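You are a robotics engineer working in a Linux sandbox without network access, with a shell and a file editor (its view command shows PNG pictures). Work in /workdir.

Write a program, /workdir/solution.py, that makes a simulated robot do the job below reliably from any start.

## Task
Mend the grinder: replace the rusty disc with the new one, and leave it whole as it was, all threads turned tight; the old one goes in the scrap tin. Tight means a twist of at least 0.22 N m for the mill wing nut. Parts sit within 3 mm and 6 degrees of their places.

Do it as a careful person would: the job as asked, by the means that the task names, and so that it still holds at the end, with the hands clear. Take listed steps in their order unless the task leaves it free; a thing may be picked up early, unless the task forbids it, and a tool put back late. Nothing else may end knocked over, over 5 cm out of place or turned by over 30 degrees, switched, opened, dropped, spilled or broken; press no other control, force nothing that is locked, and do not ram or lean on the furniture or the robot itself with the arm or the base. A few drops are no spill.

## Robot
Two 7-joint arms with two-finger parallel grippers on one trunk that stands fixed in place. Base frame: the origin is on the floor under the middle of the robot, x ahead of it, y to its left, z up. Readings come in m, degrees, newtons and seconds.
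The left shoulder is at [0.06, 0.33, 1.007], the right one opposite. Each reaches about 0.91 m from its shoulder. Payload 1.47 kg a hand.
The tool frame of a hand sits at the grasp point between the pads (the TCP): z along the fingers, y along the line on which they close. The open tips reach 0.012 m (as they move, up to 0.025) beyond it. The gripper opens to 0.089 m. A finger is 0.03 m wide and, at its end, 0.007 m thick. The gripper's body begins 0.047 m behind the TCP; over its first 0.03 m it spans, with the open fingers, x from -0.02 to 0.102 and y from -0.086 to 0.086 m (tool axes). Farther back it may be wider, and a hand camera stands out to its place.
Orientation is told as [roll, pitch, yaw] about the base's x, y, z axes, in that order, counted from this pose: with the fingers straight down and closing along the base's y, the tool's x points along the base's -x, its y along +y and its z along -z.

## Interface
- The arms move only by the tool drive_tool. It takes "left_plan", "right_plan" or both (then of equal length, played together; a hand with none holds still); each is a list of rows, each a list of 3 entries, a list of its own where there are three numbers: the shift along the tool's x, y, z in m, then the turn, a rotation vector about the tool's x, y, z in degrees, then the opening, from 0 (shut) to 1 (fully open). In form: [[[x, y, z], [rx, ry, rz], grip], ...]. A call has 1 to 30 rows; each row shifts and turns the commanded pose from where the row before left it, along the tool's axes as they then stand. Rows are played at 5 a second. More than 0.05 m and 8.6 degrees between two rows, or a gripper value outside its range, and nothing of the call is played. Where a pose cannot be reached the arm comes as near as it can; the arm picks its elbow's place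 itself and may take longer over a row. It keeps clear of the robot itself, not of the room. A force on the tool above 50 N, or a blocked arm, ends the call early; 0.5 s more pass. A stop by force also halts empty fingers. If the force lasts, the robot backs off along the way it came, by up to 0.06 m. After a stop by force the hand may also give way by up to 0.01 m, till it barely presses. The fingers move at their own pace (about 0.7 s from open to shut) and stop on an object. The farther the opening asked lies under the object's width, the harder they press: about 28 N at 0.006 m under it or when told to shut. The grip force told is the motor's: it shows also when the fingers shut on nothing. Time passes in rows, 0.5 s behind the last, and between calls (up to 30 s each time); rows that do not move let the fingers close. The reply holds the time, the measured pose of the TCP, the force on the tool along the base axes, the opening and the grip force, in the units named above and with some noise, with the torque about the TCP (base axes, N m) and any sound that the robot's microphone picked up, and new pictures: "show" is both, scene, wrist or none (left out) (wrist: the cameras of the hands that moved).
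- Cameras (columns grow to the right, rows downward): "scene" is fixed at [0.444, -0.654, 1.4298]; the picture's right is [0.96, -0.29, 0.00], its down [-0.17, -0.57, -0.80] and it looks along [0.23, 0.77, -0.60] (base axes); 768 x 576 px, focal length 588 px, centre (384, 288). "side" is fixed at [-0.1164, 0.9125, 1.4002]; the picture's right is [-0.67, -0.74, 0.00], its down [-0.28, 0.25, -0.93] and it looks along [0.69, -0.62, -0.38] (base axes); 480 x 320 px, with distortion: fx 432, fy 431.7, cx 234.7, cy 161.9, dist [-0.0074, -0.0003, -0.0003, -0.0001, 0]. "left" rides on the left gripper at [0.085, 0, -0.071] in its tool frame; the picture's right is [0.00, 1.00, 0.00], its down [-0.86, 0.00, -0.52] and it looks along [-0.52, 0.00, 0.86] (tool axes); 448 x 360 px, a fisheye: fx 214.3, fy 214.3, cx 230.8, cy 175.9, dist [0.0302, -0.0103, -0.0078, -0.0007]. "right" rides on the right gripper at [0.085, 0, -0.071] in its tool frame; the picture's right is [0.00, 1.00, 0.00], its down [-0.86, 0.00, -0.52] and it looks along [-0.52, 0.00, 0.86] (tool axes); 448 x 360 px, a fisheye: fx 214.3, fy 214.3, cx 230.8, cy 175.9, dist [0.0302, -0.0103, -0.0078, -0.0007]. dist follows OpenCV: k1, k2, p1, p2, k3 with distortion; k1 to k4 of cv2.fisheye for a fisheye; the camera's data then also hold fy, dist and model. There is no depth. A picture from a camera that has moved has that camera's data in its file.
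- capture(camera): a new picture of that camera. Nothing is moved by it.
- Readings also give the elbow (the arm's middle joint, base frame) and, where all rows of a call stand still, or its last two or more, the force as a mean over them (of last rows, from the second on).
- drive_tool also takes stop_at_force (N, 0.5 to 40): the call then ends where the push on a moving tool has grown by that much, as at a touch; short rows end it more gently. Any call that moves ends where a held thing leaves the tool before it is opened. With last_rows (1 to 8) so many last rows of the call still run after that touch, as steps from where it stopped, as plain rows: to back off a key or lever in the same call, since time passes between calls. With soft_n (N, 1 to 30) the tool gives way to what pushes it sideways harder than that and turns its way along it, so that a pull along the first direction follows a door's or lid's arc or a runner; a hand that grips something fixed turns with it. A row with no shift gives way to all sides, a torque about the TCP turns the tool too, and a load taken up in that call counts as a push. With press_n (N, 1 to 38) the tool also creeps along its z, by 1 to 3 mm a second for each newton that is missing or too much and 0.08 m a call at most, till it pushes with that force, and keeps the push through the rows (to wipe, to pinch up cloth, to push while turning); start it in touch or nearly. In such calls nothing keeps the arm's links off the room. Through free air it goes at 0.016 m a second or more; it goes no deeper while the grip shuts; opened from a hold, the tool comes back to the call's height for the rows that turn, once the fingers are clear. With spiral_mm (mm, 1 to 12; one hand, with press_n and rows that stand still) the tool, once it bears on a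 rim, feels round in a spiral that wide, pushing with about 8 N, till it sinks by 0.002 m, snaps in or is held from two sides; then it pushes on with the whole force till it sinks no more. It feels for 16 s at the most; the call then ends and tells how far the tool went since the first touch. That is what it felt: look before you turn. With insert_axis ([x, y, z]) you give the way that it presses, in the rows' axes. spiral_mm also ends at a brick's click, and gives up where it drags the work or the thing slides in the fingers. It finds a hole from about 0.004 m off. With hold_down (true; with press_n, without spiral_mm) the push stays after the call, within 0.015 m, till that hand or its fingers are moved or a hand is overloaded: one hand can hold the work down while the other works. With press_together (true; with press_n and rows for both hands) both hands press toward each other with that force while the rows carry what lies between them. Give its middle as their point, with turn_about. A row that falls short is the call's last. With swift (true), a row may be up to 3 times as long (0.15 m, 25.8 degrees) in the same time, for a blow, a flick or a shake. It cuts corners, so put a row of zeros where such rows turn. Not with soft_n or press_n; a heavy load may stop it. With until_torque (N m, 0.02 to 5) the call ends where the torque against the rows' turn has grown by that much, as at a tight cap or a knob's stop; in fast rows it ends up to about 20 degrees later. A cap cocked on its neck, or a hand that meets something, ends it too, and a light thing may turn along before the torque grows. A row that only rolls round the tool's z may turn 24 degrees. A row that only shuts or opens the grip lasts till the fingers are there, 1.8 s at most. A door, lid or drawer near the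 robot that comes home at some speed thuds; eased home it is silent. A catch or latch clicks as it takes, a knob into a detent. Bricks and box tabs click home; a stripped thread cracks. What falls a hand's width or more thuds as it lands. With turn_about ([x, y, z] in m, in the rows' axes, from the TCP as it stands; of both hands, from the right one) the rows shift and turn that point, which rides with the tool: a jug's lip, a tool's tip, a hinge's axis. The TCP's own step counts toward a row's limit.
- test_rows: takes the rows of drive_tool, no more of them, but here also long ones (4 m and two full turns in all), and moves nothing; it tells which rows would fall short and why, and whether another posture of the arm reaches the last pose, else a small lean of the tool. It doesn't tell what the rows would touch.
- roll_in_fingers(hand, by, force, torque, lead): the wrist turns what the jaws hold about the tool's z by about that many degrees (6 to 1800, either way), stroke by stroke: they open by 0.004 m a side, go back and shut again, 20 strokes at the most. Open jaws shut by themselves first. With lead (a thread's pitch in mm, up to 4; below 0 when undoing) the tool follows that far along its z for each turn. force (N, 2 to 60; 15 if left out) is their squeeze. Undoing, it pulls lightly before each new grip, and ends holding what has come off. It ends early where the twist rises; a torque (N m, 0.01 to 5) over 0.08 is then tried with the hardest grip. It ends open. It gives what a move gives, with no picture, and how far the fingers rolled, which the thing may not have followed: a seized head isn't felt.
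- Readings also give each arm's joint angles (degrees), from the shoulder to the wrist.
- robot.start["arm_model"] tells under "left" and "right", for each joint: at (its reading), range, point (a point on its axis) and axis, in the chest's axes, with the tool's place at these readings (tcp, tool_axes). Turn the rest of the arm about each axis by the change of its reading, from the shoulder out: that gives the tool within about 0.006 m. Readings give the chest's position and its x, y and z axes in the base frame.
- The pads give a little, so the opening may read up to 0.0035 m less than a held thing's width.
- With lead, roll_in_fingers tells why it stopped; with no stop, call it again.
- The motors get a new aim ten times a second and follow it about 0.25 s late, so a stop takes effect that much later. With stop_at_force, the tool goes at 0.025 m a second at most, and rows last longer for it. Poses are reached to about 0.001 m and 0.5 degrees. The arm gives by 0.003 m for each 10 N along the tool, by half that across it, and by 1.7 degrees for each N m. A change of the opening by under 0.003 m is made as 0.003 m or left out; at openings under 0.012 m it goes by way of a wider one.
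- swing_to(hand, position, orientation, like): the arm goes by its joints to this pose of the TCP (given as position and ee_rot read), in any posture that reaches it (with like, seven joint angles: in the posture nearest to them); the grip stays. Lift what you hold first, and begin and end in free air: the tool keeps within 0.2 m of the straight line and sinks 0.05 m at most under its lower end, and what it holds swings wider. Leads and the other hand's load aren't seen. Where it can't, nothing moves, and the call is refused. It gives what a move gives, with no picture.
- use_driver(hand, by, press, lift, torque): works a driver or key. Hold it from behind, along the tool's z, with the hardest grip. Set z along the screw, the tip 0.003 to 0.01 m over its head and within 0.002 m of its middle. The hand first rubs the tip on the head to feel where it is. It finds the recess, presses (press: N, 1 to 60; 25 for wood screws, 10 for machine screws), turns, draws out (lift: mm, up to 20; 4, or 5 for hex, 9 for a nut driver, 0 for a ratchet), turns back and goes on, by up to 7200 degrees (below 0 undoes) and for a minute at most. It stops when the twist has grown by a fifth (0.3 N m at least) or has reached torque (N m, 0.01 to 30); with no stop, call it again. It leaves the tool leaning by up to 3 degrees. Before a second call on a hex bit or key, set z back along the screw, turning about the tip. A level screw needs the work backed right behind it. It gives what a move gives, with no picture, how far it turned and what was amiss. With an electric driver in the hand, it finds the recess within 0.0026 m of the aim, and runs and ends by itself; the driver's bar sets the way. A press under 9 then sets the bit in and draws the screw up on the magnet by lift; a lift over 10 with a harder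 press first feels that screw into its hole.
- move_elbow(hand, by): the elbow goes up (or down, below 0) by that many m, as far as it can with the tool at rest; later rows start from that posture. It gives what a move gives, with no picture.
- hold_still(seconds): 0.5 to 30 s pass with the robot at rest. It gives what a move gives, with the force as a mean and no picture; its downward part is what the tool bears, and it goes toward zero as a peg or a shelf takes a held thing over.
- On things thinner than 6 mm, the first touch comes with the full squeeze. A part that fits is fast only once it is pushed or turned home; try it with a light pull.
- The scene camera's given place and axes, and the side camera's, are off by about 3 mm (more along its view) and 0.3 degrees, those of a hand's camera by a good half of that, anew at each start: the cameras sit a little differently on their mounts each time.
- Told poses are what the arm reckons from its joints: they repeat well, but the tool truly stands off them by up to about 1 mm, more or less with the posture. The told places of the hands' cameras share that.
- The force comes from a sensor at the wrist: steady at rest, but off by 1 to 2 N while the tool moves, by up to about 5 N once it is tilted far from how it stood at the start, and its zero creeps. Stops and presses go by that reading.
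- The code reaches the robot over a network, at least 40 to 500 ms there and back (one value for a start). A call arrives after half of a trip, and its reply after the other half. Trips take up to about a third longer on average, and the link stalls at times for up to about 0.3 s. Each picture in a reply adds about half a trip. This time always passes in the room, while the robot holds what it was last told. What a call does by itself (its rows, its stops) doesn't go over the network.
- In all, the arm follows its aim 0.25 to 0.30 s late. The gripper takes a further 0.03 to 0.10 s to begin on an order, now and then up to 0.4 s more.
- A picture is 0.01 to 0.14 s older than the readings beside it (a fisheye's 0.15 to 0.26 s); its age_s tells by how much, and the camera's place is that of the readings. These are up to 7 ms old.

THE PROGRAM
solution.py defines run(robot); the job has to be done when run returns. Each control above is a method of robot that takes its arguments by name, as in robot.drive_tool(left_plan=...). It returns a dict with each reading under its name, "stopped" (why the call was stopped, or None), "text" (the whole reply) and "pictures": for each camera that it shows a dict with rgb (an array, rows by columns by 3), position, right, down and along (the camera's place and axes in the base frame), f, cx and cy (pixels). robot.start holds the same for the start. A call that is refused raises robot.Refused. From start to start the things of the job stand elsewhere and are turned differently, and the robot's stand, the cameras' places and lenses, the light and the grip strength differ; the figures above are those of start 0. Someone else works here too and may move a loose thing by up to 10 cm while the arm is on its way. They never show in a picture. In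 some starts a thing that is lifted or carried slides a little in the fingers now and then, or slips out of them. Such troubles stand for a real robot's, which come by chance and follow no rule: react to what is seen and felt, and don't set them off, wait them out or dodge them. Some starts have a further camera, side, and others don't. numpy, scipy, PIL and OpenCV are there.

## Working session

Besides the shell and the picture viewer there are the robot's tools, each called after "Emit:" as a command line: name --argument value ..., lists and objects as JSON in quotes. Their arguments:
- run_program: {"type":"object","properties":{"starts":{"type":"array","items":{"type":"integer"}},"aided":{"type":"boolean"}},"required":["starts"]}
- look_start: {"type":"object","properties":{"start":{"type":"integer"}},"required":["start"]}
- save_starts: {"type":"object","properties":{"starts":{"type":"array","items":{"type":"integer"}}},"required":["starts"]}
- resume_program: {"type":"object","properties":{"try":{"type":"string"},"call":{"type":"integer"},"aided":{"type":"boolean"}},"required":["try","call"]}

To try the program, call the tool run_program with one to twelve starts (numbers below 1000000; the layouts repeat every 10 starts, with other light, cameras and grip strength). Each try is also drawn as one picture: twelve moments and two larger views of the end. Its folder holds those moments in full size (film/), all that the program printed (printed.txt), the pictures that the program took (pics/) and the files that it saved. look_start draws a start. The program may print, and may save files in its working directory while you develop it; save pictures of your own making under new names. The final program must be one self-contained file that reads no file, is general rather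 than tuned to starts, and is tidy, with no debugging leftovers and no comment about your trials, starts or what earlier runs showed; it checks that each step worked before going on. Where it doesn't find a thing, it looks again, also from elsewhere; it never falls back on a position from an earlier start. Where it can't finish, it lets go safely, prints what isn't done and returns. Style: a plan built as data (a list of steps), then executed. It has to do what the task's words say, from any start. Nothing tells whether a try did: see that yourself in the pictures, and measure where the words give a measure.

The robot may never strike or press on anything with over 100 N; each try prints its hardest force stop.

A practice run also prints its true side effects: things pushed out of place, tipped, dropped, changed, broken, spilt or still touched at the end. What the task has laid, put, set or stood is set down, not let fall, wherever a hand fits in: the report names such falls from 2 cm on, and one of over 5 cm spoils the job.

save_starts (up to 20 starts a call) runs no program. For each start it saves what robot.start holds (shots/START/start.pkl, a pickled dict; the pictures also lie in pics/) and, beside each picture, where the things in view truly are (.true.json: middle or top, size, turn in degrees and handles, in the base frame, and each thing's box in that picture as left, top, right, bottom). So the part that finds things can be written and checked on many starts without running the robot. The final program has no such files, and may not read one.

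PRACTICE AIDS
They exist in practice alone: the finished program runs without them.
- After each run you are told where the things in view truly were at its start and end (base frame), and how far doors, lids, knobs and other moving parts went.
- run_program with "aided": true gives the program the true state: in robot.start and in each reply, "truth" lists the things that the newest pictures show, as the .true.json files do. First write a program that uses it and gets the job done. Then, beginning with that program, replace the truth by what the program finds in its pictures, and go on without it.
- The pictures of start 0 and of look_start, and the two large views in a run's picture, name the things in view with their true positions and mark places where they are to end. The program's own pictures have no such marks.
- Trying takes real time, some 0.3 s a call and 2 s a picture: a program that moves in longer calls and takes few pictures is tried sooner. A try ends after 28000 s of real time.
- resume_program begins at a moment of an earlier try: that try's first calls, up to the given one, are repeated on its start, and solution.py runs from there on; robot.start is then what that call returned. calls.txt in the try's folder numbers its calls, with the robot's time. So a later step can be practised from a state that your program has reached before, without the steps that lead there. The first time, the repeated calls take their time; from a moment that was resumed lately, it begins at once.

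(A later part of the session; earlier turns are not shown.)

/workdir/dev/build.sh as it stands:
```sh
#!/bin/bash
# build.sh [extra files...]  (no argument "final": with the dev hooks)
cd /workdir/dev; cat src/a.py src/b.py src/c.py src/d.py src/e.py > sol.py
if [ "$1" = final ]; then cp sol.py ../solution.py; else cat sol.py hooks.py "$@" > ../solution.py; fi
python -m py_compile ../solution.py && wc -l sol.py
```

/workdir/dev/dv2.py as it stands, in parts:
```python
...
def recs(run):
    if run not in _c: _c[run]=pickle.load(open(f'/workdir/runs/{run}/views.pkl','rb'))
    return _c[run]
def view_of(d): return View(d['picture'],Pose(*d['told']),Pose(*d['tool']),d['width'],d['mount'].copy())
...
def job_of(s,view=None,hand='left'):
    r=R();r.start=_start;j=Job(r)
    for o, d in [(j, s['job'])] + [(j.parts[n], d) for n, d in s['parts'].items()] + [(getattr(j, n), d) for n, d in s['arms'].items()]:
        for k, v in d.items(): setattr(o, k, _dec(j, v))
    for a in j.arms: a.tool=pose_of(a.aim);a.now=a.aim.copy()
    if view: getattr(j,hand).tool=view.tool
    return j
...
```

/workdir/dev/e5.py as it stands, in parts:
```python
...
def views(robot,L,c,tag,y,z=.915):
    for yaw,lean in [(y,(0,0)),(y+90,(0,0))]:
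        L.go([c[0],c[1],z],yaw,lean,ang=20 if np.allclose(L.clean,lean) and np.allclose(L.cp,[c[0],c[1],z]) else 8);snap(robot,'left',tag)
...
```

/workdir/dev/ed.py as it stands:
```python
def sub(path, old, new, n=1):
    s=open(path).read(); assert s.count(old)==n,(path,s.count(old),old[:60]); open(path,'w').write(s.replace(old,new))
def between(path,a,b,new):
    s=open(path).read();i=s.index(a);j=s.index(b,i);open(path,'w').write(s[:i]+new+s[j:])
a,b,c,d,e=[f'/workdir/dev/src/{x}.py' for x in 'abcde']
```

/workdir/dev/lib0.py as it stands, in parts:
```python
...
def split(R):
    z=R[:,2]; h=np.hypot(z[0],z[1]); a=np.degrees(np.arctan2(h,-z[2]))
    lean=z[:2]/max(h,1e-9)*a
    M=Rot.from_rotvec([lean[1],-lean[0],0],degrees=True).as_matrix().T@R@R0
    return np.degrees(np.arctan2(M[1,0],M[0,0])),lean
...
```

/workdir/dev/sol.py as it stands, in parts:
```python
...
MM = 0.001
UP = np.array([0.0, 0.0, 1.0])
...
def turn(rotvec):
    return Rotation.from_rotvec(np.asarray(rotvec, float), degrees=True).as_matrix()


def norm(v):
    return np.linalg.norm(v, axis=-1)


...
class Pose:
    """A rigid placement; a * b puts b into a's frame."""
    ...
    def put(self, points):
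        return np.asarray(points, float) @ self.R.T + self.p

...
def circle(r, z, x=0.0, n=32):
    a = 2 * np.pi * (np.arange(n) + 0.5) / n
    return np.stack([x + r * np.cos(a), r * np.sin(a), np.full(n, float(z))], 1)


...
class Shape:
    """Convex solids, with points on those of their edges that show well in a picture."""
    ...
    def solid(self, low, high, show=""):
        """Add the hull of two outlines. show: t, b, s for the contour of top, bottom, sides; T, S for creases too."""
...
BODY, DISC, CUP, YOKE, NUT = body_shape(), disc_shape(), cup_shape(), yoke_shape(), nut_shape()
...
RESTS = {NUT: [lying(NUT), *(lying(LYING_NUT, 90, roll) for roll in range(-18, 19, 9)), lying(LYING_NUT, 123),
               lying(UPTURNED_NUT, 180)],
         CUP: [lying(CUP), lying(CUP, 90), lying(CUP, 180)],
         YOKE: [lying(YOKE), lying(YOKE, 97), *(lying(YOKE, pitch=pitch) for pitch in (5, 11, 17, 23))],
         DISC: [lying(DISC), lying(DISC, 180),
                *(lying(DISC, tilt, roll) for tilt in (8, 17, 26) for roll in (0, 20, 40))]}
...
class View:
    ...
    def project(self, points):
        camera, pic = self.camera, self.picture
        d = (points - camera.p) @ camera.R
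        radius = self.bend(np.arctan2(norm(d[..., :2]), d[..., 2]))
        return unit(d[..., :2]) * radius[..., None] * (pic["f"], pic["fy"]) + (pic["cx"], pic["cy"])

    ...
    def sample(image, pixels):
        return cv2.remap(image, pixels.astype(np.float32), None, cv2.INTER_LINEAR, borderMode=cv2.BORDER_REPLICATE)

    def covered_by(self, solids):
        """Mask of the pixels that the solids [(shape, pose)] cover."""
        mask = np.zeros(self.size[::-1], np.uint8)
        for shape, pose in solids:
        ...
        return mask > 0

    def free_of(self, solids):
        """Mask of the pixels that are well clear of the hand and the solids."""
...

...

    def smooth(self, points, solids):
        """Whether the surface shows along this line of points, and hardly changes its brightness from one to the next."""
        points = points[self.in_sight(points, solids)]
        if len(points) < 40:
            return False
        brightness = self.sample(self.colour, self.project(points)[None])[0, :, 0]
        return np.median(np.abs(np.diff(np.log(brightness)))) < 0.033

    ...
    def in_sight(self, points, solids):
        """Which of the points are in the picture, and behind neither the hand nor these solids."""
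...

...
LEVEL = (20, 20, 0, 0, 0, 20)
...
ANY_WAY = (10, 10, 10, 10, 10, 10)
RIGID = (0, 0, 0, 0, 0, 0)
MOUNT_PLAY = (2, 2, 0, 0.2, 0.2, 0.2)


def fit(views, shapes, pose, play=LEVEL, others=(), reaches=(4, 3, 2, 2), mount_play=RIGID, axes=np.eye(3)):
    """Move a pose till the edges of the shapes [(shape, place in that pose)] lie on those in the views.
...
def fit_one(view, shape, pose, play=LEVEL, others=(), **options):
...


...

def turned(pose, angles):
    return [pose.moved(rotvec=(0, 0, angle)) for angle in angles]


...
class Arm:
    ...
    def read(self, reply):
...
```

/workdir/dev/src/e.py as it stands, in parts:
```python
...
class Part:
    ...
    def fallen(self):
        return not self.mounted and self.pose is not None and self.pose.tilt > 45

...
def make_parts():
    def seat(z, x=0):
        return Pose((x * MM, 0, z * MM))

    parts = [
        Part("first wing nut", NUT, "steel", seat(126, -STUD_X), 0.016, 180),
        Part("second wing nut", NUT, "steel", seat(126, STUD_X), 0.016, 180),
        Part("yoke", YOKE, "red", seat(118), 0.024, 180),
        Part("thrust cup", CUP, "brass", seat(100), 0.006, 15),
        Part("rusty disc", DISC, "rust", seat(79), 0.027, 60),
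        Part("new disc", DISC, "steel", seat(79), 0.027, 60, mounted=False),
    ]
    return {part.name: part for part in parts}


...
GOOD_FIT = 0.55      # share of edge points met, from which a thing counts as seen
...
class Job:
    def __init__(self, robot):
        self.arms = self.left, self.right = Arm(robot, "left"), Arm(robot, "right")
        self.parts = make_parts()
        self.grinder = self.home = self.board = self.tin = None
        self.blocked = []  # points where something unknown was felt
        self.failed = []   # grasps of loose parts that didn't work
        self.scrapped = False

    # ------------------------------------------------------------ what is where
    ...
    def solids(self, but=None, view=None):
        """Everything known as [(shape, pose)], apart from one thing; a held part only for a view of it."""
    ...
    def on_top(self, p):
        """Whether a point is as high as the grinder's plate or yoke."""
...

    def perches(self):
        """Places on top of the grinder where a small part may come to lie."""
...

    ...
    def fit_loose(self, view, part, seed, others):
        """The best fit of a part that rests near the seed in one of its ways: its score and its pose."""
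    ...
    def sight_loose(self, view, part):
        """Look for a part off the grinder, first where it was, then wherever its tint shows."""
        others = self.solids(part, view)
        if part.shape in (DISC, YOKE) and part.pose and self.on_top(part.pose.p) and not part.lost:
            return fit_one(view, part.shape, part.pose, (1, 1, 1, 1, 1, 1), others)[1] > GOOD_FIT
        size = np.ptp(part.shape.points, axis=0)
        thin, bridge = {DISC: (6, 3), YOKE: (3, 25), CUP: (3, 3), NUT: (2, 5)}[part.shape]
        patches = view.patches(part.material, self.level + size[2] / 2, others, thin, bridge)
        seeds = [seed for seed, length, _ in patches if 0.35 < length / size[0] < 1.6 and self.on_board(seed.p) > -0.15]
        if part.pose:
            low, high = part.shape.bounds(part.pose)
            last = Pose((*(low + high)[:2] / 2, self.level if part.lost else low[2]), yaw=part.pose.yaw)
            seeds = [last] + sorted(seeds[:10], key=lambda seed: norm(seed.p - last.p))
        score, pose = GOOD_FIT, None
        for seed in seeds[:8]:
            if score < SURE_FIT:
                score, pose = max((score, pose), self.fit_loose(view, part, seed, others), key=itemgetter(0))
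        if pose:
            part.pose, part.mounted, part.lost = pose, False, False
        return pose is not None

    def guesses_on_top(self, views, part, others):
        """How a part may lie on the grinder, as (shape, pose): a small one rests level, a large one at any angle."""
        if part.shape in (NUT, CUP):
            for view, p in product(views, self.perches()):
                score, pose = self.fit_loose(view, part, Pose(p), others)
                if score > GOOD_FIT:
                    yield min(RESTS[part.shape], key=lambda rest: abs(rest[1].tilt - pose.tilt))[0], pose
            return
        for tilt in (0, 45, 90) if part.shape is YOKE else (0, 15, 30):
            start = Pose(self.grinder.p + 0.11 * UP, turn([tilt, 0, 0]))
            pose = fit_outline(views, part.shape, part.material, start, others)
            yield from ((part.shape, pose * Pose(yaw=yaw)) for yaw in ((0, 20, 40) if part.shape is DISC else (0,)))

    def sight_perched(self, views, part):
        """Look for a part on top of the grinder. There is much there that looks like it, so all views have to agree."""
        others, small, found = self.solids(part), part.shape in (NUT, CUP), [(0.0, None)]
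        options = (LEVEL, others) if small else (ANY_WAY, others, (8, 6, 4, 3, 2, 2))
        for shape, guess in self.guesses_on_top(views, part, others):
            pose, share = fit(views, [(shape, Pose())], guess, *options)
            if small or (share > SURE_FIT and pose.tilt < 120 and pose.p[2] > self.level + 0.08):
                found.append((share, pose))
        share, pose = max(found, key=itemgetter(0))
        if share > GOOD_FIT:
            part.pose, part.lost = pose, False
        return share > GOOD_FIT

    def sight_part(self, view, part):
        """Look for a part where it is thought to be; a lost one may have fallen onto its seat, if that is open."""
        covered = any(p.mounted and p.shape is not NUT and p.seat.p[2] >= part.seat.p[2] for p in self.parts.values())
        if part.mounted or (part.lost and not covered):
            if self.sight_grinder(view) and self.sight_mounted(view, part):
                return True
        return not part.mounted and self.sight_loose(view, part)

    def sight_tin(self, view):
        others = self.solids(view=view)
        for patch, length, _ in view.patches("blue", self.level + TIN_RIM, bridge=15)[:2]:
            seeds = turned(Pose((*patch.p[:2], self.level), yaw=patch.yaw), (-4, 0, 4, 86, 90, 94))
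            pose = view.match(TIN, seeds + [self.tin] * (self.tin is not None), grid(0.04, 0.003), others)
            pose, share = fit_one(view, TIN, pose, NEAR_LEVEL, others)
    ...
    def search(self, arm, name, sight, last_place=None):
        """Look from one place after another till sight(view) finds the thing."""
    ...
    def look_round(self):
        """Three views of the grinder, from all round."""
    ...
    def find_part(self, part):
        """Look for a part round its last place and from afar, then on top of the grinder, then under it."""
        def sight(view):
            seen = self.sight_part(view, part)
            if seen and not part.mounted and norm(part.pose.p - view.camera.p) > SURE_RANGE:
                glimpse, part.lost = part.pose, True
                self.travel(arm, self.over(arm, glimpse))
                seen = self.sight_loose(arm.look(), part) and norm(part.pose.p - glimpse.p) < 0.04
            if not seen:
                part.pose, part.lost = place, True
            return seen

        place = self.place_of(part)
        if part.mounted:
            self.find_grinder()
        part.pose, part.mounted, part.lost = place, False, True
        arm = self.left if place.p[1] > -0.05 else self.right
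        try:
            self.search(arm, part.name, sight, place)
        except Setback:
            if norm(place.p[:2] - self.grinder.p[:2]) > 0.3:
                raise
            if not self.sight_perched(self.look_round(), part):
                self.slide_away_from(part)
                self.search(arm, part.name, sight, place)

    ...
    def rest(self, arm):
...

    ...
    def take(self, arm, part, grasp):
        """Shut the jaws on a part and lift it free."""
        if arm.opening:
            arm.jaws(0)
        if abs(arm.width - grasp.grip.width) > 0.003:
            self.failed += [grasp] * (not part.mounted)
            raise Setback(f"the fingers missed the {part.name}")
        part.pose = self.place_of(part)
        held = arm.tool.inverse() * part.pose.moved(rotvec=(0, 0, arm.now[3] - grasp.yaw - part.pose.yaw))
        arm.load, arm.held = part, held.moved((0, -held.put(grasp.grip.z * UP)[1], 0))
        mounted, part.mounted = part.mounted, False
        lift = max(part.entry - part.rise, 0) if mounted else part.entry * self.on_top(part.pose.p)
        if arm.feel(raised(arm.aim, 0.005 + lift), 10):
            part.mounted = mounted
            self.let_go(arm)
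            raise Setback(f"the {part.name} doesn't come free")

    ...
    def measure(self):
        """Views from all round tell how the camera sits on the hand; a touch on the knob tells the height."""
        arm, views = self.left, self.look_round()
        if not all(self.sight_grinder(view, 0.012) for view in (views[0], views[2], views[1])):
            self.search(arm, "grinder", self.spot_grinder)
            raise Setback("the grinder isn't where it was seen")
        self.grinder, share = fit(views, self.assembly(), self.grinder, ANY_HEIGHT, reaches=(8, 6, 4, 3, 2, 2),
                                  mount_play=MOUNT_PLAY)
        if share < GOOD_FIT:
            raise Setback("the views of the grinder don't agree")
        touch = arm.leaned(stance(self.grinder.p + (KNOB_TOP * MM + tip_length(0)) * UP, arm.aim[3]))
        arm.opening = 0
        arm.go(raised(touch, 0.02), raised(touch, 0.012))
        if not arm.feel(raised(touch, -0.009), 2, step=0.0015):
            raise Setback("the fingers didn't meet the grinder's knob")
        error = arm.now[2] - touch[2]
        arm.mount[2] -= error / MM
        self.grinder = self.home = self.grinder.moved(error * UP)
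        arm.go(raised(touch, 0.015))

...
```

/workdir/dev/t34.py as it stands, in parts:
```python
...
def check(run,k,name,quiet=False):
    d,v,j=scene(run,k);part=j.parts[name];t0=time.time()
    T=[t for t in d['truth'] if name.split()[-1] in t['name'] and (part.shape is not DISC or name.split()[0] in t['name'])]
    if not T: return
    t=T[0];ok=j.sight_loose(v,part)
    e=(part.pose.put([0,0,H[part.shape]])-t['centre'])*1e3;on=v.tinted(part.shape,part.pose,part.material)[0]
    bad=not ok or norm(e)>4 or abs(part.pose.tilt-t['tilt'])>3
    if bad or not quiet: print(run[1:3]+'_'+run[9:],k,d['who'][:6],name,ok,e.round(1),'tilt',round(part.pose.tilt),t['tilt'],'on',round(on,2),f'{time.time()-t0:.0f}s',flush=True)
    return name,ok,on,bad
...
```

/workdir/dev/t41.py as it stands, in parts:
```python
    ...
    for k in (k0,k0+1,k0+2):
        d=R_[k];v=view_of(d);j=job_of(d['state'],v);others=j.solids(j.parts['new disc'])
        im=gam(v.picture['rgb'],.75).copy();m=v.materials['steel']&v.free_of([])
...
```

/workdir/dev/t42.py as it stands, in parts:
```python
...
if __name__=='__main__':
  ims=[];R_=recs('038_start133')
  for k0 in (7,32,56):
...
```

View /workdir/dev/m.png

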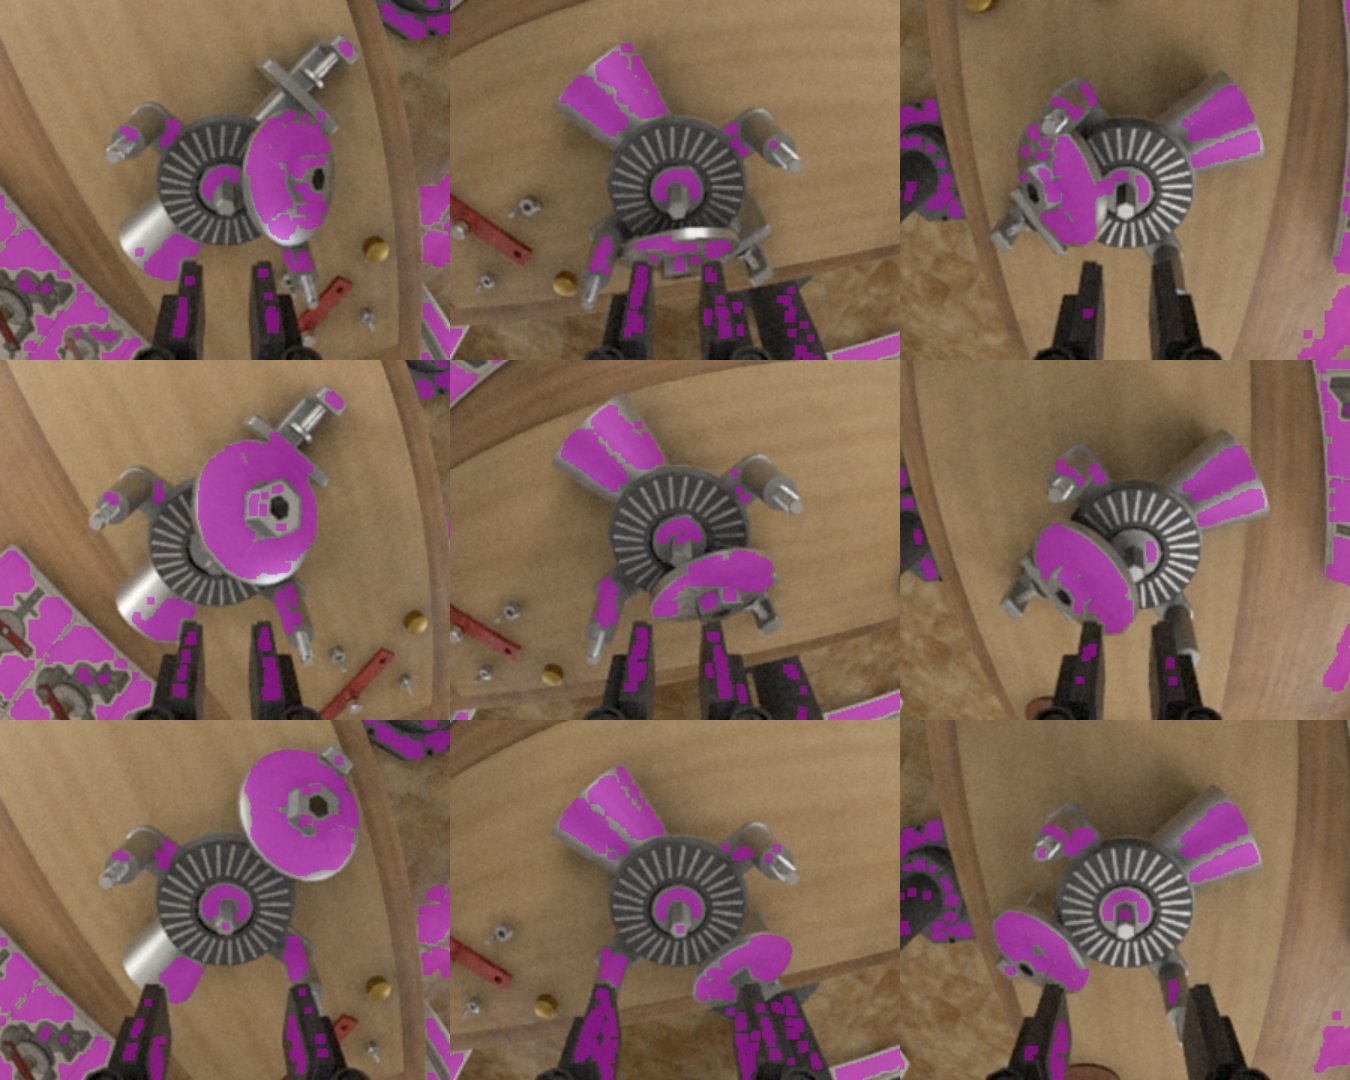

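```bash
cd /workdir/dev; cat > t43.py <<'E'
from dv2 import *
import time,sys
def fit_outline(views, shape, material, start):
    rng, count, middle = np.random.default_rng(0), 400, shape.points.mean(0)
    points, evidence = shape.points[::2] - middle, []
    surroundings = Shape().solid(circle(90, -20), circle(90, 20)), Pose(start.p)
    for view in views:
        plain = cv2.morphologyEx(np.log(view.colour[..., 0] + 1), cv2.MORPH_GRADIENT, None) < THR
        tinted = (view.materials[material] & (plain | (material != "steel"))).astype(np.uint8)
        tinted = cv2.morphologyEx(cv2.morphologyEx(tinted, cv2.MORPH_OPEN, np.ones((5, 5))), cv2.MORPH_CLOSE, np.ones((CL, CL)))
        free = view.free_of([])
        outside = cv2.distanceTransform((free > tinted).astype(np.uint8), cv2.DIST_L2, 3)
        outline = np.argwhere((cv2.dilate(tinted, None) > tinted) & free & view.covered_by([surroundings]))[:, ::-1]
        evidence.append((view, outside, outline[::12]))
    p, R = start.p, Rotation.from_rotvec(rng.uniform(0, 2 * np.pi, (count, 1)) * UP) * Rotation.from_matrix(start.R)
    for spread in np.geomspace(1, 0.04, 16):
        p = p + 0.018 * spread * rng.normal(size=(count, 3))
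        R = Rotation.from_rotvec(0.3 * spread * rng.normal(size=(count, 3))) * R
        cost, limit = 0, 6 + 20 * spread
        for view, outside, outline in evidence:
            pixels = view.project(points @ R.inv().as_matrix() + p[:, None])
            cost += np.minimum(view.sample(outside, pixels), limit).mean(1)
            cost += sum(np.minimum(norm(pixels - pixel).min(1), limit) for pixel in outline) / W
        best = np.repeat(np.argsort(cost + 1000 * (R.as_matrix()[:, 2, 2] < -0.3))[:count // 20], 20)
        p, R = p[best], R[best]
    return Pose(p[0], R[0].as_matrix()) * Pose(-middle)
THR,CL,W=float(sys.argv[1]),int(sys.argv[2]),float(sys.argv[3])
cases=[('033_start131',11,'yoke'),('033_start134',22,'rusty disc'),('033_start136',17,'rusty disc'),('033_start139',21,'yoke')]+[('038_start133',k,'new disc') for k in (7,17,32,42,56,73,107)]
for run,k0,name in cases:
    R_=recs(run);views=[view_of(R_[k]) for k in (k0,k0+1,k0+2)];j=job_of(R_[k0]['state'],views[0]);part=j.parts[name];others=j.solids(part);shape=part.shape
    t=[t for t in R_[k0]['truth'] if name.split()[0] in t['name']][0];t0=time.time();o=[]
    for x,y,z in [(0,0,110),*circle(55,85,n=4)]:
        start=Pose(j.grinder.put(np.array([x,y,z])*MM),turn([40 if x else 0,0,0]))
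        pose=fit_outline(views,shape,part.material,start)
        q,share=max((fit(views,[(shape,Pose())],pose*Pose(yaw=a),ANY_WAY,others,reaches=(8,6,4,3,2,2)) for a in ((0,20,40) if shape is DISC else (0,))),key=itemgetter(1))
        o.append(f"{share:.2f}/{norm(q.put([0,0,.0105 if shape is DISC else .017])-t['centre'])*1000:.0f}/t{q.tilt:.0f}")
    print(run[-3:],k0,name,'tilt',t.get('tilt'),*o,f'{time.time()-t0:.0f}s',flush=True)
E
python t43.py 0.14 7 30 > o0.txt & python t43.py 0.14 11 60 > o1.txt; wait; cat o0.txt; echo; cat o1.txt
```

```text
131 11 yoke tilt 81 0.84/1/t81 0.00/162/t94 0.85/1/t80 0.84/1/t80 0.60/129/t59 3s
134 22 rusty disc tilt 29 0.89/1/t29 0.90/1/t29 0.90/1/t29 0.89/1/t29 0.90/1/t29 6s
136 17 rusty disc tilt 0 0.80/1/t0 0.80/1/t0 0.49/110/t45 0.19/74/t24 0.80/1/t0 4s
139 21 yoke tilt 0 0.97/1/t0 0.51/14/t23 0.46/11/t29 0.56/30/t2 0.57/25/t1 5s
133 7 new disc tilt 43 0.31/19/t33 0.34/24/t24 0.39/14/t51 0.32/31/t36 0.31/24/t53 10s
133 17 new disc tilt 34 0.31/14/t11 0.33/32/t74 0.30/25/t42 0.83/1/t33 0.32/23/t40 10s
133 32 new disc tilt 37 0.81/1/t36 0.33/14/t37 0.26/38/t36 0.81/1/t36 0.81/1/t36 11s
133 42 new disc tilt 36 0.34/11/t15 0.80/2/t35 0.24/35/t45 0.80/2/t35 0.57/2/t40 10s
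133 56 new disc tilt 28 0.24/24/t14 0.39/135/t93 0.37/140/t94 0.64/3/t32 0.65/3/t32 10s
133 73 new disc tilt 28 0.33/74/t8 0.37/135/t57 0.31/120/t62 0.64/3/t32 0.65/3/t32 11s
133 107 new disc tilt 28 0.30/36/t39 0.28/163/t47 0.28/165/t68 0.34/62/t35 0.69/3/t32 11s

131 11 yoke tilt 81 0.84/1/t80 0.00/154/t95 0.85/1/t80 0.84/1/t81 0.00/192/t38 3s
134 22 rusty disc tilt 29 0.89/1/t29 0.89/1/t29 0.90/1/t29 0.89/1/t29 0.89/1/t29 6s
136 17 rusty disc tilt 0 0.80/1/t0 0.80/1/t0 0.36/97/t33 0.16/72/t22 0.80/1/t0 4s
139 21 yoke tilt 0 0.35/16/t28 0.47/13/t25 0.43/14/t27 0.57/25/t2 0.53/39/t1 5s
133 7 new disc tilt 43 0.37/17/t67 0.35/24/t62 0.30/12/t64 0.35/18/t60 0.31/13/t64 10s
133 17 new disc tilt 34 0.51/1/t41 0.34/13/t68 0.39/7/t52 0.50/2/t42 0.50/1/t42 9s
133 32 new disc tilt 37 0.81/1/t36 0.81/1/t36 0.81/1/t36 0.81/1/t36 0.81/1/t36 10s
133 42 new disc tilt 36 0.57/2/t40 0.57/2/t40 0.58/2/t40 0.56/2/t40 0.56/2/t40 10s
133 56 new disc tilt 28 0.65/3/t32 0.23/169/t87 0.26/170/t84 0.64/3/t32 0.65/3/t32 10s
133 73 new disc tilt 28 0.65/3/t32 0.21/166/t87 0.28/164/t81 0.65/3/t32 0.64/3/t32 10s
133 107 new disc tilt 28 0.69/3/t32 0.24/193/t60 0.27/180/t93 0.68/3/t32 0.69/3/t32 11s
```

```bash
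cd /workdir/dev; python - <<'E'
s=open('t43.py').read()
s=s.replace('''    return Pose(p[0], R[0].as_matrix()) * Pose(-middle)''','''    return [Pose(p[0], R[0].as_matrix()) * Pose(rng.normal(size=3) * (0, 0, 0.003), turn(rng.normal(size=3) * (5, 5, 0))) * Pose(-middle, yaw=20*k*(shape is DISC)) for k in range(NS)]''')
s=s.replace("pose*Pose(yaw=a),ANY_WAY,others,reaches=(8,6,4,3,2,2)) for a in ((0,20,40) if shape is DISC else (0,)))","a,ANY_WAY,others,reaches=(8,6,4,3,2,2)) for a in pose)")
s=s.replace("cases=[","NS=int(sys.argv[4])\ncases=[")
open('t43.py','w').write(s)
E
python t43.py 0.14 7 30 9 > o0.txt & python t43.py 0.11 7 45 9 > o1.txt; wait; cat o0.txt; echo; cat o1.txt
```

```text
131 11 yoke tilt 81 0.84/1/t80 0.00/160/t89 0.85/1/t80 0.84/1/t81 0.75/126/t54 6s
134 22 rusty disc tilt 29 0.90/1/t29 0.90/1/t29 0.90/1/t29 0.89/1/t29 0.90/1/t29 9s
136 17 rusty disc tilt 0 0.80/1/t0 0.80/1/t0 0.52/112/t44 0.20/73/t24 0.80/1/t0 6s
139 21 yoke tilt 0 0.97/1/t0 0.60/15/t2 0.69/9/t1 0.57/31/t2 0.63/17/t3 9s
133 7 new disc tilt 43 0.32/20/t39 0.37/24/t24 0.38/14/t51 0.40/29/t29 0.33/24/t45 14s
133 17 new disc tilt 34 0.33/12/t14 0.33/29/t83 0.30/25/t41 0.83/1/t33 0.35/26/t38 13s
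133 32 new disc tilt 37 0.81/1/t36 0.34/13/t44 0.28/37/t28 0.81/1/t36 0.81/1/t36 13s
133 42 new disc tilt 36 0.34/11/t15 0.79/2/t35 0.28/35/t39 0.80/2/t35 0.80/2/t35 14s
133 56 new disc tilt 28 0.26/30/t21 0.43/136/t108 0.42/138/t84 0.65/3/t32 0.65/3/t32 13s
133 73 new disc tilt 28 0.35/74/t9 0.42/133/t71 0.35/118/t71 0.65/3/t32 0.65/3/t32 14s
133 107 new disc tilt 28 0.29/39/t37 0.30/160/t59 0.27/166/t66 0.39/62/t25 0.69/3/t32 16s

131 11 yoke tilt 81 0.85/1/t81 0.00/162/t30 0.85/1/t80 0.32/36/t45 0.00/184/t41 6s
134 22 rusty disc tilt 29 0.90/1/t29 0.89/1/t29 0.90/1/t29 0.90/1/t29 0.90/1/t29 9s
136 17 rusty disc tilt 0 0.80/1/t0 0.80/1/t0 0.39/97/t33 0.21/76/t29 0.80/1/t0 7s
139 21 yoke tilt 0 0.97/1/t0 0.52/14/t25 0.69/9/t1 0.57/31/t2 0.57/30/t2 9s
133 7 new disc tilt 43 0.38/14/t66 0.35/85/t83 0.35/23/t65 0.36/16/t63 0.40/18/t64 12s
133 17 new disc tilt 34 0.44/9/t39 0.33/124/t81 0.40/7/t53 0.41/7/t52 0.44/4/t46 12s
133 32 new disc tilt 37 0.81/1/t36 0.46/3/t47 0.29/16/t54 0.81/1/t36 0.81/1/t36 13s
133 42 new disc tilt 36 0.80/2/t35 0.80/2/t35 0.38/24/t72 0.79/2/t35 0.79/2/t35 13s
133 56 new disc tilt 28 0.65/3/t32 0.66/166/t77 0.28/165/t95 0.65/3/t32 0.66/3/t32 11s
133 73 new disc tilt 28 0.65/3/t32 0.25/167/t89 0.47/135/t99 0.65/3/t32 0.65/3/t32 11s
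133 107 new disc tilt 28 0.25/159/t44 0.26/178/t45 0.27/166/t65 0.68/3/t32 0.69/3/t32 14s
```

```bash
cd /workdir/dev; cat > p13.py <<'E'
from ed import *
between(c,'def fit_outline(','def turned(','''def fit_outline(views, shape, material, start):
    """A few rough poses, at any angle and some way from the start, in which a shape fills its tint in all views.

    Scatters a swarm of poses, keeps the best of them and scatters these, less widely each time.
    """
    rng, count, middle = np.random.default_rng(0), 400, shape.points.mean(0)
    points, evidence = shape.points[::2] - middle, []
    surroundings = Shape().solid(circle(90, -20), circle(90, 20)), Pose(start.p)
    for view in views:
        area, free = view.plain(material), view.free_of([])
        outline = np.argwhere((cv2.dilate(area, None) > area) & free & view.covered_by([surroundings]))[::12, ::-1]
        evidence.append((view, cv2.distanceTransform((free > area).astype(np.uint8), cv2.DIST_L2, 3), outline))
    p, R = start.p, Rotation.from_rotvec(rng.uniform(0, 2 * np.pi, (count, 1)) * UP) * Rotation.from_matrix(start.R)
    for spread in np.geomspace(1, 0.04, 16):
        p = p + 0.018 * spread * rng.normal(size=(count, 3))
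        R = Rotation.from_rotvec(0.3 * spread * rng.normal(size=(count, 3))) * R
        cost, limit = 1000.0 * (R.as_matrix()[:, 2, 2] < -0.3), 6 + 20 * spread
        for view, distance, outline in evidence:
            pixels = view.project(points @ R.inv().as_matrix() + p[:, None])
            cost += np.minimum(view.sample(distance, pixels), limit).mean(1)
            cost += sum(np.minimum(norm(pixels - pixel).min(1), limit) for pixel in outline) / 30
        best = np.repeat(np.argsort(cost)[:count // 20], 20)
        p, R = p[best], R[best]
    nudges = [Pose(3 * MM * rng.normal() * UP, turn(rng.normal(size=3) * (5, 5, 0))) for _ in range(9)]
    return [Pose(p[0], R[0].as_matrix()) * nudge * Pose(-middle, yaw=20 * k * (shape is DISC))
            for k, nudge in enumerate(nudges)]


''')
sub(c,'''    def smooth(self''','''    def plain(self, material):
        """Mask of the larger areas with this tint; of steel only the smooth ones, which leaves out the grooved plate."""
        contrast = cv2.morphologyEx(np.log(self.colour[..., 0] + 1), cv2.MORPH_GRADIENT, None)
        mask = (self.materials[material] & ((contrast < 0.14) | (material != "steel"))).astype(np.uint8)
        mask = cv2.morphologyEx(mask, cv2.MORPH_OPEN, np.ones((5, 5), np.uint8))
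        return cv2.morphologyEx(mask, cv2.MORPH_CLOSE, np.ones((7, 7), np.uint8))

    def smooth(self''')
between(e,'    def guesses_on_top(','    def sight_part(','''    def sight_perched(self, views, part):
        """Look for a small part on the grinder. There is much there that looks like it, so all views have to agree."""
        others, found = self.solids(part), [(0.0, None)]
        for view, p in product(views, self.perches()):
            score, pose = self.fit_loose(view, part, Pose(p), others)
            if score > GOOD_FIT:
                shape = min(RESTS[part.shape], key=lambda rest: abs(rest[1].tilt - pose.tilt))[0]
                found.append(fit(views, [(shape, Pose())], pose, LEVEL, others)[::-1])
        share, pose = max(found, key=itemgetter(0))
        if share > GOOD_FIT:
            part.pose, part.lost = pose, False
        return share > GOOD_FIT

    def sight_caught(self, views, part):
        """The same for a large part, which may have come to rest at any angle."""
        others, seat, best = self.solids(part), self.grinder.put(self.parts["new disc"].seat.p), GOOD_FIT
        starts = [Pose(0.11 * UP), *(Pose(p * MM, turn([40, 0, 0])) for p in circle(55, 85, n=4))]
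        for start in starts:
            for guess in fit_outline(views, part.shape, part.material, self.grinder * start):
                pose, share = fit(views, [(part.shape, Pose())], guess, ANY_WAY, others, FAR_REACHES)
                shown = np.mean([view.in_sight(pose.put(part.shape.points), others) for view in views])
                if share > best and shown > 0.5 and norm(pose.p - seat) > 0.012:  # or else it is the plate
                    best, part.pose, part.lost, self.caught = share, pose, False, pose
        return best > GOOD_FIT

''')
sub(e,'''        if part.shape in (DISC, YOKE) and part.pose and self.on_top(part.pose.p) and not part.lost:
            return fit_one(view, part.shape, part.pose, (1, 1, 1, 1, 1, 1), others)[1] > GOOD_FIT
''','''        if self.caught and part.pose is self.caught and not part.lost:
            return fit_one(view, part.shape, part.pose, (1, 1, 1, 1, 1, 1), others)[1] > GOOD_FIT
''')
sub(e,'''            if not self.sight_perched(self.look_round(), part):''','''            sight_on_top = self.sight_perched if part.shape in (NUT, CUP) else self.sight_caught
            if not sight_on_top(self.look_round(), part):''')
sub(e,'''part.entry * self.on_top(part.pose.p)''','''part.entry * (part.pose is self.caught)''')
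sub(e,'''        self.scrapped = False
''','''        self.caught = None  # the pose of a part that was found caught on the grinder
        self.scrapped = False
''')
sub(e,'''        self.blocked = []  # points''','''        self.blocked = []   # points''')
sub(e,'''        self.failed = []   # grasps''','''        self.failed = []    # grasps''')
sub(e,'''ANY_HEIGHT, reaches=(8, 6, 4, 3, 2, 2),
                                  mount_play=MOUNT_PLAY)''','''ANY_HEIGHT, (), FAR_REACHES, MOUNT_PLAY)''')
sub(c,'''MOUNT_PLAY = (2, 2, 0, 0.2, 0.2, 0.2)
''','''MOUNT_PLAY = (2, 2, 0, 0.2, 0.2, 0.2)
FAR_REACHES = (8, 6, 4, 3, 2, 2)  # how far a fit looks for edges, in pixels, round by round
''')
sub(e,'''self.pose is not None and self.pose.tilt > 45''','''self.pose is not None and self.pose.tilt > (90 if self.shape is DISC else 45)''')
E
python p13.py; ./build.sh x_top.py x_res.py; awk 'length>120{print FILENAME": "FNR}' src/*.py
```

```text
1702 sol.py
src/c.py: 78
src/c.py: 85
```

Emit:
resume_program --try "033_start132" --call 201 --aided true

```text
start 132: the program ran to its end; ended at 940 s after 215 calls; force stops 0; side effects: none; picture: runs/039_start132/film.png
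truly, at the start (base frame, m): spare corn grinder middle [0.702, 0.37, 0.801], turned -134.0 degrees; fixed grinding ring middle [0.715, 0.358, 0.804], turned -134.0 degrees; new disc middle [0.747, 0.114, 0.74], turned 61.0 degrees; brass thrust cup middle [0.715, 0.358, 0.838], turned -134.0 degrees; red mill yoke middle [0.715, 0.358, 0.865], turned -134.0 degrees; mill wing nut middle [0.76, 0.406, 0.867], turned -134.0 degrees; mill wing nut middle [0.669, 0.31, 0.867], turned -134.0 degrees; rusty disc middle [0.715, 0.358, 0.819], turned -134.0 degrees; scrap tin top [0.765, -0.104, 0.734], turned -89.0 degrees
truly, at the end (base frame, m): spare corn grinder middle [0.647, 0.317, 0.801], turned -134.0 degrees; fixed grinding ring middle [0.66, 0.304, 0.804], turned -135.0 degrees; new disc middle [0.747, 0.114, 0.74], turned 61.0 degrees; brass thrust cup middle [0.728, 0.519, 0.738], turned -118.0 degrees; red mill yoke middle [0.639, 0.557, 0.747], turned -68.0 degrees; mill wing nut middle [0.708, 0.578, 0.741], turned 171.0 degrees; mill wing nut middle [0.689, 0.637, 0.741], turned 27.0 degrees; rusty disc middle [0.649, 0.017, 0.74], turned -178.0 degrees; scrap tin top [0.765, -0.104, 0.734], turned -89.0 degrees; scrap tin middle [0.765, -0.104, 0.741], turned -89.0 degrees; mill board middle [0.738, 0.24, 0.725], turned -89.0 degrees
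take off the rusty disc: the rusty disc slipped out of the fingers
take off the rusty disc: the rusty disc slipped out of the fingers
take off the rusty disc: the rusty disc slipped out of the fingers
take off the rusty disc: the rusty disc slipped out of the fingers
take off the rusty disc: the rusty disc slipped out of the fingers
take off the rusty disc: the rusty disc slipped out of the fingers
take off the rusty disc: the rusty disc slipped out of the fingers
The grinder is mended and the rusty disc lies in the scrap tin.
```

```bash
cd /workdir/dev; cat > f2.py <<'E'
import sys,re
L=open(f'/workdir/runs/{sys.argv[1]}/log.txt').read().split('\n');best=None
for x in L:
    if 'sight_caught' in x:
        sh=float(re.search(r'share (\S+)',x)[1])
        if not best or sh>best[0]: best=(sh,re.sub(r'moved \[.*?\]|    fit \S+','',x))
        continue
    if best: print('   caught',best[1]);best=None
    if x.startswith(('DROP','!!!')): print(x[:130])
    elif 'jaws<take' in x or 'slide_grinder n1 ' in x and 'jaws' in x or 'limit' in x: print('  ',re.sub(r' e\[.*?\]\[.*?\]|play<','',x)[:130])
E
python f2.py 039_start132
```

```text
   5 399s l jaws<take n1 [698.2 358.4 846.3] y196 F[0.1 -0.7 0.4] T-0.03 w28.0 j11 
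DROP rusty disc r 6 [('[9 6 110]', -175.0, 33)]
!!! Setback the rusty disc slipped out of the fingers
   caught  D [697.2 353.2 833.0] y-175.2 t32.9 share 0.89  ERR [-0.7 -0.4 0.8] y-0.2 t33
   35 475s l jaws<take n1 [694.1 333.4 863.9] y216 F[-0.8 -0.8 0.6] T-0.06 w28.0 j37 
DROP rusty disc r 10 [('[-75 57 9]', 112.0, 0)]
!!! Setback the rusty disc slipped out of the fingers
   49 501s l jaws<slide_grinder n1 [698.3 358.0 842.5] y196 F[0.1 -1.7 0.5] T-0.02 w12.0 j12 
   59 518s l jaws<take n1 [792.0 376.2 768.9] y201 F[-0.1 -0.5 0.4] T0.03 w28.0 j4 
DROP rusty disc r 17 [('[90 -101 -1]', 75.0, 0)]
!!! Setback the rusty disc slipped out of the fingers
   73 548s l jaws<take n1 [523.3 309.6 757.4] y46 F[-0.7 -0.3 0.6] T-0.01 w28.0 j3 
DROP rusty disc r 11 [('[-23 6 105]', 155.0, 36)]
!!! Setback the rusty disc slipped out of the fingers
   caught  D [674.3 313.6 827.7] y-138.1 t34.9 share 0.84  ERR [-0.5 -0.3 0.3] y6.9 t36
   103 623s l jaws<take n1 [693.2 323.7 862.9] y250 F[0.1 0.1 1.1] T-0.03 w28.0 j12 
DROP rusty disc r 4 [('[5 -43 90]', 61.0, 36)]
!!! Setback the rusty disc slipped out of the fingers
   caught  D [629.9 329.1 813.3] y-171.7 t35.4 share 0.90  ERR [-0.3 0.5 0.8] y7.3 t36
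   133 716s l jaws<take n1 [615.1 344.9 844.5] y155 F[0.0 1.9 1.5] T0.03 w28.0 j-16 
DROP rusty disc r 9 [('[2 13 110]', 122.0, 33)]
!!! Setback the rusty disc slipped out of the fingers
   caught  D [663.2 300.2 832.8] y63.0 t32.3 share 0.87  ERR [-0.9 0.2 0.6] y1.0 t33
   163 801s l jaws<take n1 [677.3 285.9 865.7] y214 F[-1.0 -0.9 -0.1] T-0.11 w28.0 j18 
DROP rusty disc r 4 [('[30 -38 86]', 116.0, 36)]
!!! Setback the rusty disc slipped out of the fingers
   caught  D [617.0 311.3 808.9] y1.6 t35.8 share 0.79  ERR [-0.1 0.0 0.4] y5.6 t36
   193 895s l jaws<take n1 [595.3 314.0 839.0] y92 F[0.5 -1.0 0.5] T0.11 w28.0 j-22 
   206 924s l jaws<take n1 [708.7 435.7 768.0] y250 F[-0.9 -0.7 0.5] T-0.02 w28.0 j-11 
```

Emit:
resume_program --try "033_start130" --call 163 --aided true

```text
start 130: the program ran to its end; ended at 476 s after 103 calls; force stops 0; side effects: none; picture: runs/040_start130/film.png
truly, at the start (base frame, m): spare corn grinder middle [0.694, 0.257, 0.801], turned -51.0 degrees; fixed grinding ring middle [0.708, 0.268, 0.804], turned -51.0 degrees; new disc middle [0.628, 0.059, 0.74], turned 76.0 degrees; brass thrust cup middle [0.708, 0.268, 0.838], turned -51.0 degrees; red mill yoke middle [0.708, 0.268, 0.865], turned -51.0 degrees; mill wing nut middle [0.667, 0.319, 0.867], turned -51.0 degrees; mill wing nut middle [0.749, 0.216, 0.867], turned -51.0 degrees; rusty disc middle [0.708, 0.268, 0.819], turned -51.0 degrees; scrap tin top [0.72, -0.203, 0.734], turned -92.0 degrees
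truly, at the end (base frame, m): spare corn grinder middle [0.685, 0.257, 0.801], turned -51.0 degrees; fixed grinding ring middle [0.699, 0.269, 0.804], turned -51.0 degrees; new disc middle [0.628, 0.059, 0.74], turned 76.0 degrees; brass thrust cup middle [0.699, 0.269, 0.838], turned -51.0 degrees; red mill yoke middle [0.699, 0.183, 0.749], turned 133.0 degrees; mill wing nut middle [0.708, 0.438, 0.741], turned 10.0 degrees; mill wing nut middle [0.729, 0.499, 0.741], turned 44.0 degrees; rusty disc middle [0.699, 0.269, 0.819], turned -51.0 degrees; scrap tin top [0.72, -0.203, 0.734], turned -92.0 degrees
take off the yoke: the yoke slipped out of the fingers
take off the yoke: the yoke slipped out of the fingers
take off the yoke: the fingers missed the yoke
take off the yoke: the fingers missed the yoke
take off the yoke: the fingers missed the yoke
take off the yoke: the fingers missed the yoke
take off the yoke: the fingers met something beside the yoke
take off the yoke: the fingers missed the yoke
take off the yoke: the fingers missed the yoke
take off the yoke: the fingers missed the yoke
take off the yoke: the fingers missed the yoke
take off the yoke: the fingers missed the yoke
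Not done: take off the yoke
```

Emit:
resume_program --try "033_start133" --call 221 --aided true

```text
start 133: the program ran to its end; ended at 1363 s after 260 calls; force stops 0; side effects: none; picture: runs/041_start133/film.png
truly, at the start (base frame, m): spare corn grinder middle [0.723, 0.168, 0.801], turned -64.0 degrees; fixed grinding ring middle [0.738, 0.176, 0.804], turned -64.0 degrees; new disc middle [0.578, -0.026, 0.74], turned 106.0 degrees; brass thrust cup middle [0.738, 0.176, 0.838], turned -64.0 degrees; red mill yoke middle [0.738, 0.176, 0.865], turned -64.0 degrees; mill wing nut middle [0.709, 0.235, 0.867], turned -64.0 degrees; mill wing nut middle [0.768, 0.117, 0.867], turned -64.0 degrees; rusty disc middle [0.738, 0.176, 0.819], turned -64.0 degrees; scrap tin top [0.703, -0.248, 0.734], turned -92.0 degrees
truly, at the end (base frame, m): spare corn grinder middle [0.665, 0.054, 0.801], turned -64.0 degrees; fixed grinding ring middle [0.68, 0.062, 0.804], turned -65.0 degrees; new disc middle [0.702, 0.047, 0.834], turned 145.0 degrees; brass thrust cup middle [0.581, 0.34, 0.738], turned -14.0 degrees; red mill yoke middle [0.682, 0.42, 0.747], turned 38.0 degrees; mill wing nut middle [0.681, 0.339, 0.741], turned -90.0 degrees; mill wing nut middle [0.604, 0.44, 0.741], turned -79.0 degrees; rusty disc middle [0.602, -0.129, 0.74], turned -70.0 degrees; scrap tin top [0.703, -0.248, 0.734], turned -92.0 degrees
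put on the new disc: the new disc slipped out of the fingers
put on the new disc: the fingers met something beside the shaft
put on the new disc: the fingers met something beside the shaft
put on the new disc: the new disc slipped out of the fingers
put on the new disc: the new disc slipped out of the fingers
put on the new disc: the new disc slipped out of the fingers
put on the new disc: the new disc slipped out of the fingers
put on the new disc: the new disc slipped out of the fingers
put on the new disc: the new disc slipped out of the fingers
put on the new disc: the fingers met something beside the shaft
put on the new disc: the fingers met something beside the shaft
put on the new disc: the fingers met something beside the shaft
Not done: put on the new disc
```

Emit:
resume_program --try "033_start137" --call 424 --aided true

```text
start 137: the program ran to its end; ended at 787 s after 15 calls; force stops 0; side effects: none; picture: runs/042_start137/film.png
truly, at the start (base frame, m): spare corn grinder middle [0.728, 0.316, 0.801], turned -113.0 degrees; fixed grinding ring middle [0.744, 0.31, 0.804], turned -113.0 degrees; new disc middle [0.612, -0.011, 0.74], turned 27.0 degrees; brass thrust cup middle [0.744, 0.31, 0.838], turned -113.0 degrees; red mill yoke middle [0.744, 0.31, 0.865], turned -113.0 degrees; mill wing nut middle [0.77, 0.37, 0.867], turned -113.0 degrees; mill wing nut middle [0.717, 0.249, 0.867], turned -113.0 degrees; rusty disc middle [0.744, 0.31, 0.819], turned -113.0 degrees; scrap tin top [0.767, -0.143, 0.734], turned -85.0 degrees
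truly, at the end (base frame, m): spare corn grinder middle [0.705, 0.316, 0.801], turned -112.0 degrees; fixed grinding ring middle [0.721, 0.309, 0.804], turned -112.0 degrees; new disc middle [0.72, 0.309, 0.819], turned 7.0 degrees; brass thrust cup middle [0.72, 0.309, 0.838], turned -133.0 degrees; red mill yoke middle [0.721, 0.31, 0.865], turned -112.0 degrees; mill wing nut middle [0.745, 0.371, 0.867], turned 42.0 degrees; mill wing nut middle [0.696, 0.248, 0.867], turned 47.0 degrees; rusty disc middle [0.766, -0.142, 0.744], turned -120.0 degrees; scrap tin top [0.767, -0.143, 0.734], turned -85.0 degrees; scrap tin middle [0.767, -0.143, 0.741], turned -85.0 degrees; mill board middle [0.715, 0.199, 0.725], turned -85.0 degrees; corn mill leaflet middle [1.086, 0.095, 0.853], turned -75.0 degrees
The grinder is mended and the rusty disc lies in the scrap tin.
```

```bash
cd /workdir/dev; for r in 040_start130 041_start133 042_start137; do echo == $r; python f2.py $r; done
```

```text
== 040_start130
   5 304s l jaws<take n1 [698.2 266.5 874.4] y129 F[-0.4 0.3 0.4] T0.00 w24.0 j17 
DROP yoke r 5 [('[50 -122 16]', -13.0, 0)]
!!! Setback the yoke slipped out of the fingers
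   19 325s l jaws<take n1 [633.3 150.4 766.1] y107 F[-0.3 0.0 0.9] T0.00 w20.8 j25 
DROP yoke r 20 [('[76 -54 17]', 130.0, 160)]
!!! Setback the yoke slipped out of the fingers
   35 353s l jaws<take n1 [711.4 160.9 792.8] y39 F[-0.3 -1.0 0.3] T-0.02 w0.0 j23 
!!! Setback the fingers missed the yoke
   42 365s l jaws<take n1 [710.4 160.2 792.8] y203 F[-0.4 -0.8 0.4] T-0.03 w0.0 j30 
!!! Setback the fingers missed the yoke
   49 377s l jaws<take n1 [712.7 165.2 790.4] y99 F[0.2 0.8 1.7] T0.01 w0.0 j18 
!!! Setback the fingers missed the yoke
   56 389s l jaws<take n1 [705.2 162.2 791.9] y7 F[0.0 -0.2 0.6] T-0.01 w0.0 j18 
!!! Setback the fingers missed the yoke
!!! Setback the fingers met something beside the yoke
   68 413s l jaws<take n1 [702.3 162.6 792.8] y173 F[-0.8 -3.4 0.0] T0.16 w0.0 j38 
!!! Setback the fingers missed the yoke
   77 429s l jaws<take n1 [709.4 168.0 794.0] y40 F[-0.1 -1.0 0.1] T-0.03 w0.0 j21 
!!! Setback the fingers missed the yoke
   84 440s l jaws<take n1 [709.1 168.7 791.9] y10 F[0.1 -0.3 0.4] T-0.01 w0.0 j16 
!!! Setback the fingers missed the yoke
   91 453s l jaws<take n1 [701.8 163.5 790.6] y206 F[-0.1 -1.9 0.1] T0.02 w0.0 j37 
!!! Setback the fingers missed the yoke
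   100 470s l jaws<take n1 [702.1 169.5 793.8] y235 F[-0.1 -3.1 0.8] T0.00 w0.0 j43 
!!! Setback the fingers missed the yoke
== 041_start133
   5 434s l jaws<take n1 [577.7 -25.4 767.3] y136 F[0.7 -0.8 -0.2] T-0.01 w27.9 j29 
DROP new disc r 21 [('[-30 -40 84]', 116.0, 41)]
!!! Setback the new disc slipped out of the fingers
   caught  D [660.0 202.8 824.2] y-35.8 t32.9 share 0.38  ERR [11.6 5.6 18.0] y28.2 t41
!!! recover Setback the fingers met something beside the shaft
   caught  D [654.3 181.1 781.8] y-7.1 t46.6 share 0.38  ERR [12.2 -9.3 -27.0] y-6.1 t36
!!! recover Setback the fingers met something beside the shaft
   67 724s l jaws<take n1 [591.5 227.7 771.9] y159 F[0.4 -0.4 -0.4] T0.01 w27.9 j-3 
DROP new disc r 8 [('[-27 -39 86]', 76.0, 36)]
!!! Setback the new disc slipped out of the fingers
   caught  D [650.3 196.5 808.7] y-50.9 t35.6 share 0.84  ERR [-0.7 0.7 0.3] y-6.9 t36
   97 851s l jaws<take n1 [629.9 200.7 839.1] y225 F[1.1 -2.1 -0.1] T0.01 w27.9 j18 
DROP new disc r 6 [('[-5 8 110]', 111.0, 34)]
!!! Setback the new disc slipped out of the fingers
   caught  D [695.3 195.2 833.0] y162.9 t33.0 share 0.90  ERR [0.1 1.1 0.8] y-8.1 t34
   127 969s l jaws<take n1 [706.2 214.1 865.7] y135 F[1.1 0.9 1.6] T-0.07 w27.9 j0 
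DROP new disc r 24 [('[-56 71 37]', -26.0, 46)]
!!! Setback the new disc slipped out of the fingers
   caught  D [714.8 210.8 806.4] y155.8 t60.5 share 0.41  ERR [-11.9 -70.3 43.6] y1.8 t46
   157 1092s l jaws<slide_grinder n1 [691.8 190.2 842.6] y146 F[-1.3 -1.2 -0.1] T-0.01 w12.1 j22 
   169 1118s l jaws<slide_grinder n1 [693.9 115.4 842.5] y146 F[-0.6 -0.7 0.4] T-0.03 w12.1 j27 
   179 1134s l jaws<take n1 [727.2 275.4 767.2] y233 F[-1.1 -0.6 0.3] T-0.01 w27.9 j21 
DROP new disc r 26 [('[-83 71 9]', -101.0, 0)]
!!! Setback the new disc slipped out of the fingers
   193 1167s l jaws<take n1 [696.3 234.2 769.2] y289 F[0.4 -0.6 0.0] T0.01 w27.9 j31 
DROP new disc r 14 [('[-77 67 9]', -153.0, 0)]
!!! Setback the new disc slipped out of the fingers
   209 1206s l jaws<slide_grinder n1 [669.4 126.4 842.2] y147 F[0.1 -1.1 -0.4] T0.03 w12.1 j28 
   219 1222s l jaws<take n1 [694.8 226.3 767.0] y177 F[0.6 -1.0 -0.2] T0.02 w27.9 j22 
DROP new disc r 14 [('[24 7 105]', 149.0, 36)]
!!! Setback the new disc slipped out of the fingers
   caught  D [692.6 51.0 827.1] y83.7 t42.3 share 0.57  ERR [0.7 1.1 -1.2] y-5.3 t36
!!! Setback the fingers met something beside the shaft
!!! Setback the fingers met something beside the shaft
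!!! Setback the fingers met something beside the shaft
== 042_start137
   7 776s r jaws<take n1 [631.8 98.9 753.2] y-232 F[-0.2 0.4 0.5] T0.02 w84.8 j28 
```

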